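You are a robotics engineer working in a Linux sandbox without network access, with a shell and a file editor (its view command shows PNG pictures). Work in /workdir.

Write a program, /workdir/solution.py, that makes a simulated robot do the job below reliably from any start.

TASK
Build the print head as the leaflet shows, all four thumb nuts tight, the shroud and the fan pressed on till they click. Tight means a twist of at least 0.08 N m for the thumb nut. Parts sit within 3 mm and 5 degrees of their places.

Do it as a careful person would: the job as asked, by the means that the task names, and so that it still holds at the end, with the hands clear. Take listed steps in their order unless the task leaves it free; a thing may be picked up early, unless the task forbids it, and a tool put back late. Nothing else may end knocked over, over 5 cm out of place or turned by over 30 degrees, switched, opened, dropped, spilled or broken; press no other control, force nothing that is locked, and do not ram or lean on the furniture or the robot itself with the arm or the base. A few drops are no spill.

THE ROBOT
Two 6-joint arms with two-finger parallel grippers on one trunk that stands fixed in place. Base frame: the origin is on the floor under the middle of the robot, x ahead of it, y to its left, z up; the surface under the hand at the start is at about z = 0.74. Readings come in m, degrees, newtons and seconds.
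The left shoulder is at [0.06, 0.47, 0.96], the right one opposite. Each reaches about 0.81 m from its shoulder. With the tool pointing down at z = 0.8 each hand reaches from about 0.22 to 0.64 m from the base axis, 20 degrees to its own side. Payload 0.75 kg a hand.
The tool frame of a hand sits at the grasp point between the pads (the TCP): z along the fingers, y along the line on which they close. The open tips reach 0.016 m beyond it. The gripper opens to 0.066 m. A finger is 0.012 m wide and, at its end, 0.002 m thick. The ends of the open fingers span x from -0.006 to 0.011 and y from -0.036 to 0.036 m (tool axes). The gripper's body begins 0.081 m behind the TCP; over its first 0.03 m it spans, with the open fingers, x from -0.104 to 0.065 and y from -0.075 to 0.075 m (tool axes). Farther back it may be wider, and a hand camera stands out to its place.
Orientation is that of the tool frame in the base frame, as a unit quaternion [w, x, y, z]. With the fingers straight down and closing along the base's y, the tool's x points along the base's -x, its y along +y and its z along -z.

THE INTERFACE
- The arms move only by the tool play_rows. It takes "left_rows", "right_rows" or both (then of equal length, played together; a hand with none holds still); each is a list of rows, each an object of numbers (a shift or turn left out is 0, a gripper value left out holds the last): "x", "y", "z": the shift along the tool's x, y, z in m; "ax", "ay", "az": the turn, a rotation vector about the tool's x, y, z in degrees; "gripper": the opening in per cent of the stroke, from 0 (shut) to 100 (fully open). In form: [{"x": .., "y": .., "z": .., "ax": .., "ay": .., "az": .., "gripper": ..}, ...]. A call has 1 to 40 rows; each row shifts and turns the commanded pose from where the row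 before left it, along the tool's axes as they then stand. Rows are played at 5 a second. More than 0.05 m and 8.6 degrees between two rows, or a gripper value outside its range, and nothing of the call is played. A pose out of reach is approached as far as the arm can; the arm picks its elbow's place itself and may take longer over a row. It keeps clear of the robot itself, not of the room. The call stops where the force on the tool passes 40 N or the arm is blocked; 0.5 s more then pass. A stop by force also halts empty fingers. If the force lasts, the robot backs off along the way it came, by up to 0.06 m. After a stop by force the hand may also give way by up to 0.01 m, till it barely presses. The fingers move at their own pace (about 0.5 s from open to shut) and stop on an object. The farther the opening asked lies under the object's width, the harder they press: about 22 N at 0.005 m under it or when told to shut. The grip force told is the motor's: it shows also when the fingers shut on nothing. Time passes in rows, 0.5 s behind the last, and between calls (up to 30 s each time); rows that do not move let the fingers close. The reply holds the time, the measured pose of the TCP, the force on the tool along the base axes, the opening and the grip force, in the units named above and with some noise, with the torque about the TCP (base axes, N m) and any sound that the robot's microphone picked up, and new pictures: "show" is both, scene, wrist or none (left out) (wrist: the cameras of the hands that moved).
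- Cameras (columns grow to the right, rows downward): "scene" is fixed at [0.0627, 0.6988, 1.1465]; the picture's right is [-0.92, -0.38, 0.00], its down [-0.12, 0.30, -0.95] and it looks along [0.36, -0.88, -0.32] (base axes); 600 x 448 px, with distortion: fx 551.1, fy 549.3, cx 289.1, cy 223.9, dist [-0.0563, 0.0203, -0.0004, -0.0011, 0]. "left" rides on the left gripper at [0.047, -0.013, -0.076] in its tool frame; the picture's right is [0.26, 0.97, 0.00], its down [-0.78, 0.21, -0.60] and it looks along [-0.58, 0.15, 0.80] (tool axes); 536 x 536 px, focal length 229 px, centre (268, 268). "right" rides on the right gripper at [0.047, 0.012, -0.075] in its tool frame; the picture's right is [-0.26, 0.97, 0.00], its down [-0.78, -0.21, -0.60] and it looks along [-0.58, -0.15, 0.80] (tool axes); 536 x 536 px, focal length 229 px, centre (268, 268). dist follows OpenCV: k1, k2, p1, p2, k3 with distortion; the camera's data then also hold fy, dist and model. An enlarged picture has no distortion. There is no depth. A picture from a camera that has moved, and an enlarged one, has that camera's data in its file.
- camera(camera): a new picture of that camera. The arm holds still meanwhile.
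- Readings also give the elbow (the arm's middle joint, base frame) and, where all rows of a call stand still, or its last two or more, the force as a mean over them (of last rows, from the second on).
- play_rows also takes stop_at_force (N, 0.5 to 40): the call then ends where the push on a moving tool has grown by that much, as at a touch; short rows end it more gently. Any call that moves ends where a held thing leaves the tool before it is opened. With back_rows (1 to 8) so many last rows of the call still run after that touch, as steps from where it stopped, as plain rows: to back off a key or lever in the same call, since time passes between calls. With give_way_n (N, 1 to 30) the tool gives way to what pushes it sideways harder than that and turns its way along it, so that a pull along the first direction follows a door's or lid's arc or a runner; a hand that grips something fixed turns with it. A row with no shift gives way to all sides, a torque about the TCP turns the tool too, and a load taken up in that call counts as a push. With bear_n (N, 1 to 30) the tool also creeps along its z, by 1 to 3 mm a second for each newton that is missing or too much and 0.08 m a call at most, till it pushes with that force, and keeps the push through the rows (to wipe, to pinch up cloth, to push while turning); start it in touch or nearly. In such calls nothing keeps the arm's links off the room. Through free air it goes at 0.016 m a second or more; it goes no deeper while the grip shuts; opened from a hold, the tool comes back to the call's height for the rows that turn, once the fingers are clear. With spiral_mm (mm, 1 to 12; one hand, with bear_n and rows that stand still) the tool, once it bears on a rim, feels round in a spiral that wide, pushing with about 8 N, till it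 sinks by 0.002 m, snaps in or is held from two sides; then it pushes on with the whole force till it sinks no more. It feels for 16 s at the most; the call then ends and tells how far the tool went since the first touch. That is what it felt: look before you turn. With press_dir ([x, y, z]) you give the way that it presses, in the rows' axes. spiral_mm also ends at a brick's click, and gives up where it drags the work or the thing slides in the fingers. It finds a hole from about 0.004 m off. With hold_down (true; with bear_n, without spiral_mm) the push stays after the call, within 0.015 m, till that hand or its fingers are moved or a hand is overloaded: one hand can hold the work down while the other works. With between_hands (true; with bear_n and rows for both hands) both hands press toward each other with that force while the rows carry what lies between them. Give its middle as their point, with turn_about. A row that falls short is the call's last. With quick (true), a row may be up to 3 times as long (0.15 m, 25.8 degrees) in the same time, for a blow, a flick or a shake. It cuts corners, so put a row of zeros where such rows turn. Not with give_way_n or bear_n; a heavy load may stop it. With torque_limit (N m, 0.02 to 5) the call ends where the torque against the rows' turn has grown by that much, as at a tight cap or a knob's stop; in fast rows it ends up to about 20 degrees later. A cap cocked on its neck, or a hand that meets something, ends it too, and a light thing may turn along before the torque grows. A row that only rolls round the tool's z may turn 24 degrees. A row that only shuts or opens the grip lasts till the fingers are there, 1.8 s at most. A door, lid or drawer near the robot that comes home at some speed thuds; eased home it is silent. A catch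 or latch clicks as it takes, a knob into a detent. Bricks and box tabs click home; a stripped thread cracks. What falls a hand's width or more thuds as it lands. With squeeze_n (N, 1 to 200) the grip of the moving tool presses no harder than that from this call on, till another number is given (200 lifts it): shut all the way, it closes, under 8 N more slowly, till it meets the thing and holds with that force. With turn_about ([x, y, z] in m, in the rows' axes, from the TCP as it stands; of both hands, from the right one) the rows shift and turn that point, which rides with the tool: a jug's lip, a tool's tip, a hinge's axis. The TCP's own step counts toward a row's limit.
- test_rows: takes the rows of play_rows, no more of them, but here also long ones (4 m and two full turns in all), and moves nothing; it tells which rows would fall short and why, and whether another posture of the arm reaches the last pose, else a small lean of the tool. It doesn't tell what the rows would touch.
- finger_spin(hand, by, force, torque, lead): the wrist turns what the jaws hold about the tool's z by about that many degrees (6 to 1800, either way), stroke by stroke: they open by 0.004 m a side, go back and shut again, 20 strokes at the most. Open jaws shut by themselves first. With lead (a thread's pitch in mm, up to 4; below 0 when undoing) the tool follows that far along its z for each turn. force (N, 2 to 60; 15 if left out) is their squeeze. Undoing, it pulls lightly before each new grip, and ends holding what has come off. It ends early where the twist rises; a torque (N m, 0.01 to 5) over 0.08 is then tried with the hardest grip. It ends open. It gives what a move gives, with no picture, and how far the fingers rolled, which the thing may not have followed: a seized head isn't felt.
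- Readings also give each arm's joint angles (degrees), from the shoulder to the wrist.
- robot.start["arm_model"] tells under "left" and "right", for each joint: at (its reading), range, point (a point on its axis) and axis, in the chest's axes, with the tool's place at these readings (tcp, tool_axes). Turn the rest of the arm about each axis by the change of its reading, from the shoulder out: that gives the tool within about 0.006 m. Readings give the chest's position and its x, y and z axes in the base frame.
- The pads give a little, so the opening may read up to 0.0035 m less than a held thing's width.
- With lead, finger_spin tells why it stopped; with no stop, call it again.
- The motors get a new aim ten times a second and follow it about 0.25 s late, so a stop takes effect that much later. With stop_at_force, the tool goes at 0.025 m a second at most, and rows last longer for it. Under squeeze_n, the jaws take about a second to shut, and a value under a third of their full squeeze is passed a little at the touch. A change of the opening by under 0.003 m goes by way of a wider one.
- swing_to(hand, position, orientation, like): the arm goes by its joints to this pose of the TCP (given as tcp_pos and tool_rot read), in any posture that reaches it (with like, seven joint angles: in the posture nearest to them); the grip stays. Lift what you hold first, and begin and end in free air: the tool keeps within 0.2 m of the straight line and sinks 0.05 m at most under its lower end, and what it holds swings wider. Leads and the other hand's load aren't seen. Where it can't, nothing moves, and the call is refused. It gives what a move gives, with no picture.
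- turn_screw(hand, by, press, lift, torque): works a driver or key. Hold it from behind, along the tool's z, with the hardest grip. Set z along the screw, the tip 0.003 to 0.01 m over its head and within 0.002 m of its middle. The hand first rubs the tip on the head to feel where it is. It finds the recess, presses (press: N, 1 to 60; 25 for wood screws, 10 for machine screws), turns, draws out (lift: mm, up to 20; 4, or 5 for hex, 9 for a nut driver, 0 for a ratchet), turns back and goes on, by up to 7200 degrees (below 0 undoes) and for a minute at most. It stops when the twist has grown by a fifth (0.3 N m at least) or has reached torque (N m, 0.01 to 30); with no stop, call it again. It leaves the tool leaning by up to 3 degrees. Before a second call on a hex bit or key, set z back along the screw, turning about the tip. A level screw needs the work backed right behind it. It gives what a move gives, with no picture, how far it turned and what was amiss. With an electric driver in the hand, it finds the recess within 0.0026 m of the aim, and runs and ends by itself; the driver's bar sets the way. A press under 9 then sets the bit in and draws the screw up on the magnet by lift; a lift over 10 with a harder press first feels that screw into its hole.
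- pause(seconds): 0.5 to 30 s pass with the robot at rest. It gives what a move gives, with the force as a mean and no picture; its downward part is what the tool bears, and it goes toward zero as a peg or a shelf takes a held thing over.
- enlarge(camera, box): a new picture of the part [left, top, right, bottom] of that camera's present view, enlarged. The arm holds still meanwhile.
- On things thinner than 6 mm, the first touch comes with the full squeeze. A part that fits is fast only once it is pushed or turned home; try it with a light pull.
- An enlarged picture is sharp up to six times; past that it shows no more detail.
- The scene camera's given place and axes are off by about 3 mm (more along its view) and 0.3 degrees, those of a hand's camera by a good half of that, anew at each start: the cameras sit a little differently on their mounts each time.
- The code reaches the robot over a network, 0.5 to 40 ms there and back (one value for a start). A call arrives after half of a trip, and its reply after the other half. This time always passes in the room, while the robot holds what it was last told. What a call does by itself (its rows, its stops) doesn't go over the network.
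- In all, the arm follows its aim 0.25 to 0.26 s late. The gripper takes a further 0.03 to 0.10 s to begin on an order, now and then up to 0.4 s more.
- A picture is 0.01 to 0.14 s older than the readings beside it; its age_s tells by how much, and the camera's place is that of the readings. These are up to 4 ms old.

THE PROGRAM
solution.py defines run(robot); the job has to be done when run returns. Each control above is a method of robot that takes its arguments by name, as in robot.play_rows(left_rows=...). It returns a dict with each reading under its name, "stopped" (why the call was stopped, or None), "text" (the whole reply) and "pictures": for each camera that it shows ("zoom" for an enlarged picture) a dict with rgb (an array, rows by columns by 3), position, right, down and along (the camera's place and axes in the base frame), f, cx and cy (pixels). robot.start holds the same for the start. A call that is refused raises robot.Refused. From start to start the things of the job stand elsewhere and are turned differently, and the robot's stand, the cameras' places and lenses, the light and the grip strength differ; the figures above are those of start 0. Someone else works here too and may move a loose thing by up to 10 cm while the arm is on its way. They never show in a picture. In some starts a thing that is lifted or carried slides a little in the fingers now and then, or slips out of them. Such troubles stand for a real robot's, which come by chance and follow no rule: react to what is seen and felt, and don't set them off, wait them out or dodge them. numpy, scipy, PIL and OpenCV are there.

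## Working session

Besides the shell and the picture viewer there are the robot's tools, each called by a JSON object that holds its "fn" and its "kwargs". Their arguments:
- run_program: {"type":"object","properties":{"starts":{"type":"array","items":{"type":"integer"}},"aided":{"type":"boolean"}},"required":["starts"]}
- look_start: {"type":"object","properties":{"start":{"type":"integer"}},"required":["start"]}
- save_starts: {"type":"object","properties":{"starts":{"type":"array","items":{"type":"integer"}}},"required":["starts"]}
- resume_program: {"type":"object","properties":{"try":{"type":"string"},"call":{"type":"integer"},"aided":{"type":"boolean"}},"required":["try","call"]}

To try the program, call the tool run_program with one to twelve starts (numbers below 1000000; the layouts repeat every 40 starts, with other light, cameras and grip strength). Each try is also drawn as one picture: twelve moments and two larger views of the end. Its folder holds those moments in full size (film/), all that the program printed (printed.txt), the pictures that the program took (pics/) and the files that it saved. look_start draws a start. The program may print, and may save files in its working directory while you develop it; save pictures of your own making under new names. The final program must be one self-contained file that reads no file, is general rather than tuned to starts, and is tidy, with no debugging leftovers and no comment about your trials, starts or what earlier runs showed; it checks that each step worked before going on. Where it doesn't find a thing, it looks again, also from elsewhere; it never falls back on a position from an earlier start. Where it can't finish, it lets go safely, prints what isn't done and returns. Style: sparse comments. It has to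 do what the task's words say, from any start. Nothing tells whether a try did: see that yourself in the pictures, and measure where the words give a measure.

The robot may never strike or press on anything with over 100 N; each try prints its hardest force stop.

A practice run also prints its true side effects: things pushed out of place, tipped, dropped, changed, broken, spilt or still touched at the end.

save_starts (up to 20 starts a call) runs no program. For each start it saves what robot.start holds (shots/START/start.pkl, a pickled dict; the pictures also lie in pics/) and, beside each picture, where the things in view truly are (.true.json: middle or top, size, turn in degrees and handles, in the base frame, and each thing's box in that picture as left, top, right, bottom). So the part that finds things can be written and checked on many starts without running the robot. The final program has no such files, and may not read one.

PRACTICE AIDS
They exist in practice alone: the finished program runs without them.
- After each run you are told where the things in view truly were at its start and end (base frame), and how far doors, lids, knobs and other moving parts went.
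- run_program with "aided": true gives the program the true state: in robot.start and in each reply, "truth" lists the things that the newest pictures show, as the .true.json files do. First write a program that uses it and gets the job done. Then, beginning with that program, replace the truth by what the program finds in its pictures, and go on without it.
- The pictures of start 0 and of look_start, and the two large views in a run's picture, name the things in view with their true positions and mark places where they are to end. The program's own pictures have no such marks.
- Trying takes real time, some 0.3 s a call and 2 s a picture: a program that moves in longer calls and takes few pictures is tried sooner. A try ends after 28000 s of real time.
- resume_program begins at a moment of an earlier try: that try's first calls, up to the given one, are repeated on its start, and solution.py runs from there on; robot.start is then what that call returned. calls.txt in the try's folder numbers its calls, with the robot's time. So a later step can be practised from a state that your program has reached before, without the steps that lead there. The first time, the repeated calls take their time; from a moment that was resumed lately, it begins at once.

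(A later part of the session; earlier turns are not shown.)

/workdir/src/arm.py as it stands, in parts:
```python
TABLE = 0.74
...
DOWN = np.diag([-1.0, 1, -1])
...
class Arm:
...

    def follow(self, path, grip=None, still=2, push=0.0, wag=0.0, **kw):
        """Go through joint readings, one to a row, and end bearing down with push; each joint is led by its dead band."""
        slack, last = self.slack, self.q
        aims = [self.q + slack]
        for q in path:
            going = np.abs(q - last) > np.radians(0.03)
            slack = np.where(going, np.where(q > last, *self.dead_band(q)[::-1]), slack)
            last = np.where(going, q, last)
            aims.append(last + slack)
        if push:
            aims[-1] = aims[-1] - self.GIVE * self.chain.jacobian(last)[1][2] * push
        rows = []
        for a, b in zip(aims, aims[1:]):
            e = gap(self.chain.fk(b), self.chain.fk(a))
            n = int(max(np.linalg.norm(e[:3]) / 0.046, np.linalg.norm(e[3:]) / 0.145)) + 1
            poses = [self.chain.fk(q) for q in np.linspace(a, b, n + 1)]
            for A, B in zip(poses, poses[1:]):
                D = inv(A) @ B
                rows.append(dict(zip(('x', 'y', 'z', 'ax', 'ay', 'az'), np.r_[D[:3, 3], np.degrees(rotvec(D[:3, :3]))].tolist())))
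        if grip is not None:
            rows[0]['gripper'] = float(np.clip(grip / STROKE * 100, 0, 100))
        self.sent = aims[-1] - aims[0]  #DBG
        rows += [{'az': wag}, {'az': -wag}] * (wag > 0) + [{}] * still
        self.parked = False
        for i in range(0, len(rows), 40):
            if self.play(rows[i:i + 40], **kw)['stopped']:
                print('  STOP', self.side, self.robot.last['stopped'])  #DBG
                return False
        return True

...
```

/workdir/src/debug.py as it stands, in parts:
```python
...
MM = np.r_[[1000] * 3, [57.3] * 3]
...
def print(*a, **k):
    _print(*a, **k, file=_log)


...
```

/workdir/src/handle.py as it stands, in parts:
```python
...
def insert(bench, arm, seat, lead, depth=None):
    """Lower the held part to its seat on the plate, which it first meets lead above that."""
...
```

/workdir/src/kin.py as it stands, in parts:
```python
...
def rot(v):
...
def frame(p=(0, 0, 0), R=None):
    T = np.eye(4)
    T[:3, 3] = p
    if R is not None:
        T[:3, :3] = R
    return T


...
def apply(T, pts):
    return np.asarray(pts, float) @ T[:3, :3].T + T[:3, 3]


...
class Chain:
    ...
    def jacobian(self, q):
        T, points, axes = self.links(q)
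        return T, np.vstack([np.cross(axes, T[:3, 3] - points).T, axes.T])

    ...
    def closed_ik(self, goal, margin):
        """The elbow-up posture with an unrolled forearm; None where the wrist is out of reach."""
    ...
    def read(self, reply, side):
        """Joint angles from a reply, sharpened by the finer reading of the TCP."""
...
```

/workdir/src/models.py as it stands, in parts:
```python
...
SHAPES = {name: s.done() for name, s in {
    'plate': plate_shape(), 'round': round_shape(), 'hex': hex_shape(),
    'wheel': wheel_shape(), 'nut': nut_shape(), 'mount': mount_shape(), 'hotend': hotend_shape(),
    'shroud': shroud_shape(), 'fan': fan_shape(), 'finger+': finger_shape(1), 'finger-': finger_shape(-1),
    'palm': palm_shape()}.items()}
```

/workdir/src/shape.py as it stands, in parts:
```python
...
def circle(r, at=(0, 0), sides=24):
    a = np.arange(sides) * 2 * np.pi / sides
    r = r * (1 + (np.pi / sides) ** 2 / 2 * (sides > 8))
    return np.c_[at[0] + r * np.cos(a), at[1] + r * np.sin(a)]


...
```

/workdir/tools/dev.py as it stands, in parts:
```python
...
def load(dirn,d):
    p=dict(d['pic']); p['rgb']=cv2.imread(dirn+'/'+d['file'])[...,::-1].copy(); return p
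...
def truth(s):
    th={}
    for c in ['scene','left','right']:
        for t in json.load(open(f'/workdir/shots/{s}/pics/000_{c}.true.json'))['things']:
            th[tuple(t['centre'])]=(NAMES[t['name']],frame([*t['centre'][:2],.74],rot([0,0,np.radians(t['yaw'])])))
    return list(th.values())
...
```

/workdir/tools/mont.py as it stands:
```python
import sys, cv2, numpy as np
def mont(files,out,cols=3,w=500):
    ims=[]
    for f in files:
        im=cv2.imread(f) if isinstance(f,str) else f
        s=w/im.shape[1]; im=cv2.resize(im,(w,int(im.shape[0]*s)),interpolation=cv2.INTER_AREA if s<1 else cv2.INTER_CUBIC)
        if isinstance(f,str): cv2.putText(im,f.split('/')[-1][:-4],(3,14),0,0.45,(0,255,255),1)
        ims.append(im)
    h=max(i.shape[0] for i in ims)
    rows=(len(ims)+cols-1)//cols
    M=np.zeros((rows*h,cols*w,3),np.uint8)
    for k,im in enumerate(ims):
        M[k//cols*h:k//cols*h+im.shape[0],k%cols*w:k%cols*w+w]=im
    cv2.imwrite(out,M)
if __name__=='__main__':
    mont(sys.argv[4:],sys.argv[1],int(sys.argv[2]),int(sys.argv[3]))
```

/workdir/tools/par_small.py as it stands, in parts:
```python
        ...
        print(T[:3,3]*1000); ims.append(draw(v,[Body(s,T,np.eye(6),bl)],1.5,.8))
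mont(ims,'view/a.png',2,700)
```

```bash
cd /workdir && cat > /tmp/a.py <<'E'
import pickle,numpy as np
np.set_printoptions(precision=2,suppress=True,linewidth=220)
log=pickle.load(open('runs/014_start5/log.pkl','rb'))
D=np.degrees
for w,st in ((0,2),(2,2),(2,5)):
    L=[l for l in log if l[:2]==(w,st)]
    print('wag',w,'still',st)
    for k in (0,1):
        e=np.array([l[3] for l in L if l[2]==k]); print('  down' if k else '  side','miss mean',e.mean(0),'sd',e.std(0))
    print('  joint err sd',D(np.std([l[6]-l[4] for l in L],0)),' closure sd',D(np.std([l[5]-l[6]-l[8]+l[7] for l in L],0)))
L=[l for l in log if l[:2]==(2,5)][:20]
for j in (0,1,2,4):
    print('joint',j,'band',D(L[0][9][:,j]))
    for name,k in (('want',4),('sent',5),('got ',6),('slack',8)): print(name.ljust(6),' '.join('%5.2f'%D(l[k][j]) for l in L))
E
python3 /tmp/a.py
```

```text
wag 0 still 2
  side miss mean [-0.13 -0.39 -0.22 -0.04  0.05 -0.02] sd [0.8  0.75 0.96 0.17 0.19 0.09]
  down miss mean [-0.08 -0.05  0.22 -0.    0.04  0.01] sd [0.55 0.71 1.58 0.14 0.18 0.05]
  joint err sd [0.09 0.19 0.31 0.09 0.28 0.12]  closure sd [0.11 0.32 0.37 0.14 0.34 0.13]
wag 2 still 2
  side miss mean [-0.26 -0.16 -0.45 -0.08  0.08  0.  ] sd [0.65 0.69 1.61 0.23 0.26 0.23]
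  down miss mean [-0.14 -0.12  0.26  0.01  0.04  0.07] sd [0.6  0.96 1.31 0.17 0.17 0.19]
  joint err sd [0.09 0.22 0.25 0.13 0.27 0.28]  closure sd [0.11 0.18 0.36 0.18 0.33 0.26]
wag 2 still 5
  side miss mean [-0.16 -0.06 -0.04 -0.04  0.03 -0.07] sd [0.41 0.61 1.04 0.13 0.15 0.21]
  down miss mean [ 0.3  -0.2   0.87  0.04 -0.01  0.08] sd [1.17 0.64 1.63 0.16 0.17 0.19]
  joint err sd [0.08 0.18 0.29 0.09 0.26 0.24]  closure sd [0.09 0.16 0.36 0.16 0.33 0.22]
joint 0 band [-0.12  0.12]
want   -0.05  0.05 -0.02  0.05 -0.00 -0.05 -0.01 -0.24  0.01  0.13  0.11  0.06 -0.07 -0.04 -0.14  0.06  0.07 -0.00  0.09  0.13
sent   -0.30  0.29  0.00  0.14  0.00 -0.25  0.00 -0.34  0.00  0.30  0.17 -0.03 -0.34 -0.11 -0.26  0.31  0.22  0.00  0.22  0.18
got    -0.09  0.15  0.01  0.06  0.05 -0.02 -0.07 -0.30  0.00  0.18  0.02 -0.01 -0.15 -0.04 -0.31  0.14  0.13  0.11  0.20  0.21
slack  -0.12 -0.05  0.04  0.12  0.08 -0.08 -0.02 -0.02 -0.04  0.06  0.21  0.15 -0.05 -0.01 -0.12 -0.02 -0.02 -0.01  0.07  0.06
joint 1 band [-1.73  1.01]
want    0.17 -0.41  0.28 -0.00  0.17  0.31 -0.07 -0.15 -0.02 -0.06  0.06  0.23  0.28 -0.31  0.28  0.03  0.13  0.13 -0.03  0.08
sent    0.21 -2.85  2.69  0.00  0.44  0.69 -2.68 -0.31  0.00 -0.27  2.48  0.38  0.56 -2.91  2.78  0.24  0.23  0.30 -2.62  2.76
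got     0.29 -0.51  0.30  0.18  0.32  0.80 -0.31 -0.44 -0.04 -0.28  0.19  0.48  0.13 -0.13  0.46  0.13  0.20  0.23 -0.10  0.35
slack   0.71 -1.40  0.73  0.74  0.64  0.87 -1.58 -1.40 -1.53 -1.42  0.86  0.74  0.86 -1.48  0.81  0.91  0.85  0.85 -1.67  0.97
joint 2 band [-0.41  0.3 ]
want   -0.32  1.15 -0.53  0.39 -0.32 -0.20  0.13  0.67  0.03  0.51 -0.10 -0.04 -0.53  0.99 -0.52  0.33 -0.25  0.14  0.06  0.24
sent   -1.04  1.55 -1.17  0.62 -0.58 -0.73  0.70  0.97  0.13  0.86 -0.54 -0.46 -0.90  1.55 -1.15  0.54 -0.92  0.48  0.10  0.67
got    -0.32  0.98 -0.59 -0.08 -0.02 -0.83  0.25  1.12 -0.03  1.08 -0.17 -0.59 -0.19  0.42 -0.75  0.26 -0.37  0.09  0.10  0.55
slack  -0.10  0.23  0.07 -0.15  0.12 -0.28 -0.00  0.20 -0.05  0.03  0.01 -0.04 -0.26  0.22  0.09  0.26 -0.04  0.26 -0.13  0.24
joint 4 band [-0.22  0.22]
want    0.15 -0.74  0.25 -0.39  0.15 -0.12 -0.06 -0.52 -0.02 -0.45  0.05 -0.19  0.25 -0.67  0.25 -0.36  0.12 -0.27 -0.03 -0.32
sent    0.58 -0.93  0.66 -0.38  0.20 -0.26 -0.38 -0.71  0.00 -0.81  0.39 -0.22  0.59 -0.88  0.68 -0.40  0.51 -0.36  0.00 -0.62
got     0.29 -0.71  0.33  0.16 -0.36  0.06 -0.14 -0.94  0.01 -0.83  0.23  0.01  0.03 -0.25  0.40 -0.21  0.18 -0.16 -0.11 -0.39
slack  -0.03 -0.19 -0.23  0.17 -0.08  0.10 -0.03 -0.21  0.15 -0.12 -0.19 -0.12 -0.01 -0.21 -0.19 -0.17 -0.13 -0.20  0.08 -0.17
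```

```bash
cd /workdir && cat > /tmp/a.py <<'E'
import sys; sys.path.insert(0,'/workdir/tools')
from dev import *
log=pickle.load(open('runs/014_start5/log.pkl','rb'))
D=np.degrees
st=pickle.load(open(f'/workdir/shots/5/start.pkl','rb')); c=Chain(st,'right')
r,az=.55,.85
q=c.closed_ik(frame([0.06 + r * np.cos(az), -0.47+ r * np.sin(az), TABLE + 0.12], rot([0, 0, az]) @ DOWN),0)
J=c.jacobian(q)[1]; B=np.kron(np.eye(2),rot([0,0,-az])); J=B@J; MM=np.r_[[1000]*3,[57.3]*3]
print(D(q)); print(J*MM[:,None]*np.pi/180)
for b in (0,1,2):
  L=log[b*20:b*20+20]
  C=np.array([J@(l[5]-l[6]-l[8]+l[7])*MM for l in L]); S=np.array([J@l[5]*MM for l in L]); print(L[0][:2])
  for k,n in ((0,'rad'),(1,'tan'),(2,'z'),(4,'pitch')):
    print('sent',n.ljust(5),' '.join('%5.1f'%x for x in S[:,k])); print(' cum',n.ljust(5),' '.join('%5.1f'%x for x in np.cumsum(C[:,k])))
E
python3 /tmp/a.py
```

```text
[48.69 46.12 56.47  0.   77.45 -0.06]
[[ 0.   -1.75 -4.63  0.   -3.49  0.  ]
 [ 9.6   0.    0.    3.4   0.   -0.  ]
 [ 0.   -9.6  -5.11  0.    0.   -0.  ]
 [ 0.    0.    0.    0.98  0.   -0.  ]
 [ 0.    1.    1.   -0.    1.    0.  ]
 [ 1.    0.    0.   -0.22 -0.   -1.  ]]
(0, 2)
sent rad     2.5   2.6  -1.9  -2.0   2.2   2.0   1.8  -5.0   4.5  -0.7  -0.6  -1.6  -0.8  -0.7  -2.5   2.4   0.8   2.3   1.2  -4.2
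 cum rad     1.1   0.6   0.6   1.4   1.5   1.8   1.1   1.8   1.5   0.4   0.2   1.2   0.2   0.7   1.2   2.4   0.7   1.6   0.4   0.4
sent tan    -0.0  -1.7  -1.4   3.7  -0.0   0.5   2.0   1.4  -0.0   0.6   0.0  -2.8   1.9   0.0   0.0  -3.6   3.7  -0.0  -2.7   0.0
 cum tan    -0.3  -1.2  -0.4  -0.2  -0.4   1.1   0.3   1.4  -0.5  -0.0  -0.8  -1.7   0.6   0.7   0.3  -1.2  -0.3   0.4   0.5   0.7
sent z       2.4  19.9 -20.1  -8.6   3.2  -3.7  23.3 -30.1  23.7   1.0  -0.5 -24.2  22.2  -2.4 -20.5  -2.9   1.2  -4.8  23.3 -26.4
 cum z       1.0   2.9  -1.0   1.6   0.7   2.3   0.3  -0.8   2.6  -0.2   0.3   1.4   0.8   1.3   0.2   3.1  -0.8   1.8   2.2  -0.6
sent pitch  -0.2  -2.4   2.2   0.7  -0.3  -0.3  -2.2   2.7  -2.6  -0.3   0.0   2.4  -2.1   0.0   2.3  -0.2   0.2  -0.2  -2.3   2.5
 cum pitch  -0.4  -0.4   0.2   0.0  -0.1  -0.4  -0.2   0.1  -0.2  -0.1  -0.2   0.0  -0.0  -0.1   0.2  -0.3   0.1  -0.3  -0.2   0.0
(2, 2)
sent rad     3.8  -0.8   0.0  -0.9  -2.1  -1.8   3.4  -2.1   1.4   2.2  -2.8   2.0  -0.3  -0.4   1.9  -0.6   0.0   2.4   2.8  -0.8
 cum rad     0.4   0.9   0.6  -0.2   0.4   0.8   1.7   0.7   1.6   0.5   1.9   0.3   0.2   2.2   1.1   1.9   1.8   2.4   0.7   0.3
sent tan     0.9  -3.1   0.0  -1.7   0.0  -0.6  -1.3  -1.8  -1.8   2.8   0.0  -0.0  -1.5   1.1   2.1  -3.1   3.6   1.4  -3.1   0.0
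 cum tan    -1.4  -1.5  -1.1  -0.7  -0.3  -1.0  -1.5  -1.2  -1.0   0.0   0.4   0.5  -1.5  -0.7  -1.2  -1.2   0.4  -1.3  -1.4  -0.4
sent z      27.1  -0.7   0.0  -2.9 -21.9  -4.8   3.7  -5.9  -1.6  20.1 -20.9  21.0   0.4 -21.3  23.5 -23.6  -0.0  -2.0  24.2  -2.3
 cum z      -1.6  -2.6  -2.2  -4.4  -3.4  -1.4   0.9  -3.8  -1.8  -0.7  -0.6  -1.7   0.2   0.5  -2.0  -1.1  -0.4   0.5  -1.3  -3.7
sent pitch  -2.9  -0.2   0.0   0.1   2.2   0.2  -0.7   0.5   0.0  -2.3   2.3  -2.3  -0.2   1.7  -2.3   1.8   0.0  -0.3  -2.6   0.1
 cum pitch   0.3  -0.0   0.4   0.4   0.2   0.1  -0.1   0.1   0.1   0.2   0.1   0.1   0.2  -0.2   0.1  -0.1  -0.3  -0.1   0.2   0.2
(2, 5)
sent rad     2.4   1.0  -1.6  -1.6   1.2   3.1   2.7  -1.5  -0.6  -0.7  -3.2   2.2   1.1   1.0  -1.9  -1.6   2.1  -1.5   4.1  -5.8
 cum rad     0.7   0.2   0.3  -0.3   0.3   0.3  -0.3   0.0  -0.9  -0.3   0.4   0.6   0.7  -0.0   0.3   0.5   0.4   0.3  -0.8   0.7
sent tan    -2.8   2.8   0.0   1.3  -0.0  -2.4  -0.0  -3.2   0.0   2.9   1.7  -0.2  -3.3  -1.1  -2.5   2.9   2.1   0.0   2.1   1.8
 cum tan     0.2   0.8  -0.3   0.7   0.3  -0.5  -0.3  -0.5  -0.5   0.2  -0.4  -0.4  -0.3  -0.5   0.1   0.8   1.5   0.3   1.1  -0.2
sent z       3.4  19.4 -19.9  -3.2  -1.3  -2.9  22.2  -2.0  -0.7  -1.8 -21.1  -1.3  -0.8  20.0 -20.8  -5.1   2.5  -5.4  24.7 -29.9
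 cum z      -0.2   0.7   0.2  -2.6  -0.6   0.2  -1.5   0.7  -3.0  -0.5   1.1  -0.1  -0.6   0.3   1.4   0.7   1.0  -0.1  -2.0   1.4
sent pitch  -0.3  -2.2   2.2   0.2   0.1  -0.3  -2.4  -0.1   0.1  -0.2   2.3  -0.3   0.3  -2.2   2.3   0.4  -0.2   0.4  -2.5   2.8
 cum pitch  -0.0  -0.0   0.2  -0.0   0.2  -0.2  -0.0  -0.0   0.2   0.1  -0.0  -0.1   0.2  -0.0  -0.0  -0.1   0.0   0.1   0.3  -0.2
```

```bash
cd /workdir && python3 - <<'E'
p='src/arm.py'; s=open(p).read()
s=s.replace("push=0.0, wag=0.0, **kw","push=0.0, **kw").replace("        self.sent = aims[-1] - aims[0]  #DBG\n        rows += [{'az': wag}, {'az': -wag}] * (wag > 0) + [{}] * still\n","        rows += [{}] * still\n").replace("still=2","still=3")
open(p,'w').write(s)
E
cat > /tmp/a.py <<'E'
import sys; sys.path.insert(0,'/workdir/tools')
from dev import *
for m in ('plan','bench'): exec(open(f'/workdir/src/{m}.py').read())
class R: pass
import matplotlib; 
E
cat > tools/lay.py <<'E'
import sys; sys.path.insert(0,'/workdir/tools')
from dev import *
ims=[]
for s in range(20):
    th=truth(s); im=np.full((330,480,3),255,np.uint8)
    P=lambda p:(int(240-p[1]*480),int(370-p[0]*480))
    for y in (-.47,.47):
        for r in (.585,.7): cv2.circle(im,P((.06,y)),int(r*480),(200,200,200),1)
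    far=[]
    for k,T in th:
        c=apply(T,SHAPES[k].corners); h=cv2.convexHull(np.array([P(p) for p in c]))
        cv2.fillPoly(im,[h],dict(plate=(90,90,90),mount=(0,128,255),hotend=(0,0,255),shroud=(128,128,0),fan=(255,0,255),wheel=(0,0,0),nut=(255,0,0),round=(160,160,160),hex=(0,180,200))[k])
        r=np.hypot(T[0,3]-.06,.47-abs(T[1,3]))
        if r>.66: far.append('%s %.3f'%(k,r))
    cv2.putText(im,str(s),(3,16),0,.6,(0,0,0),2); ims.append(im); print(s,len(th),far)
mont(ims,'view/a.png',4,480)
E
python3 tools/lay.py
```

```text
0 16 ['nut 0.666']
1 16 ['wheel 0.675', 'hotend 0.702']
2 16 ['plate 0.684']
3 16 []
4 16 ['nut 0.694']
5 16 ['wheel 0.706', 'hotend 0.701', 'nut 0.670']
6 16 ['hex 0.686']
7 16 ['nut 0.673', 'nut 0.661']
8 16 ['hex 0.704']
9 16 ['wheel 0.665', 'wheel 0.680']
10 16 []
11 16 ['plate 0.703', 'round 0.673', 'nut 0.699']
12 16 []
13 16 []
14 16 ['nut 0.721']
15 16 []
16 16 ['nut 0.673', 'nut 0.663']
17 16 ['hex 0.683']
18 16 ['hex 0.699', 'wheel 0.679', 'nut 0.671']
19 16 ['hex 0.704', 'nut 0.721']
```

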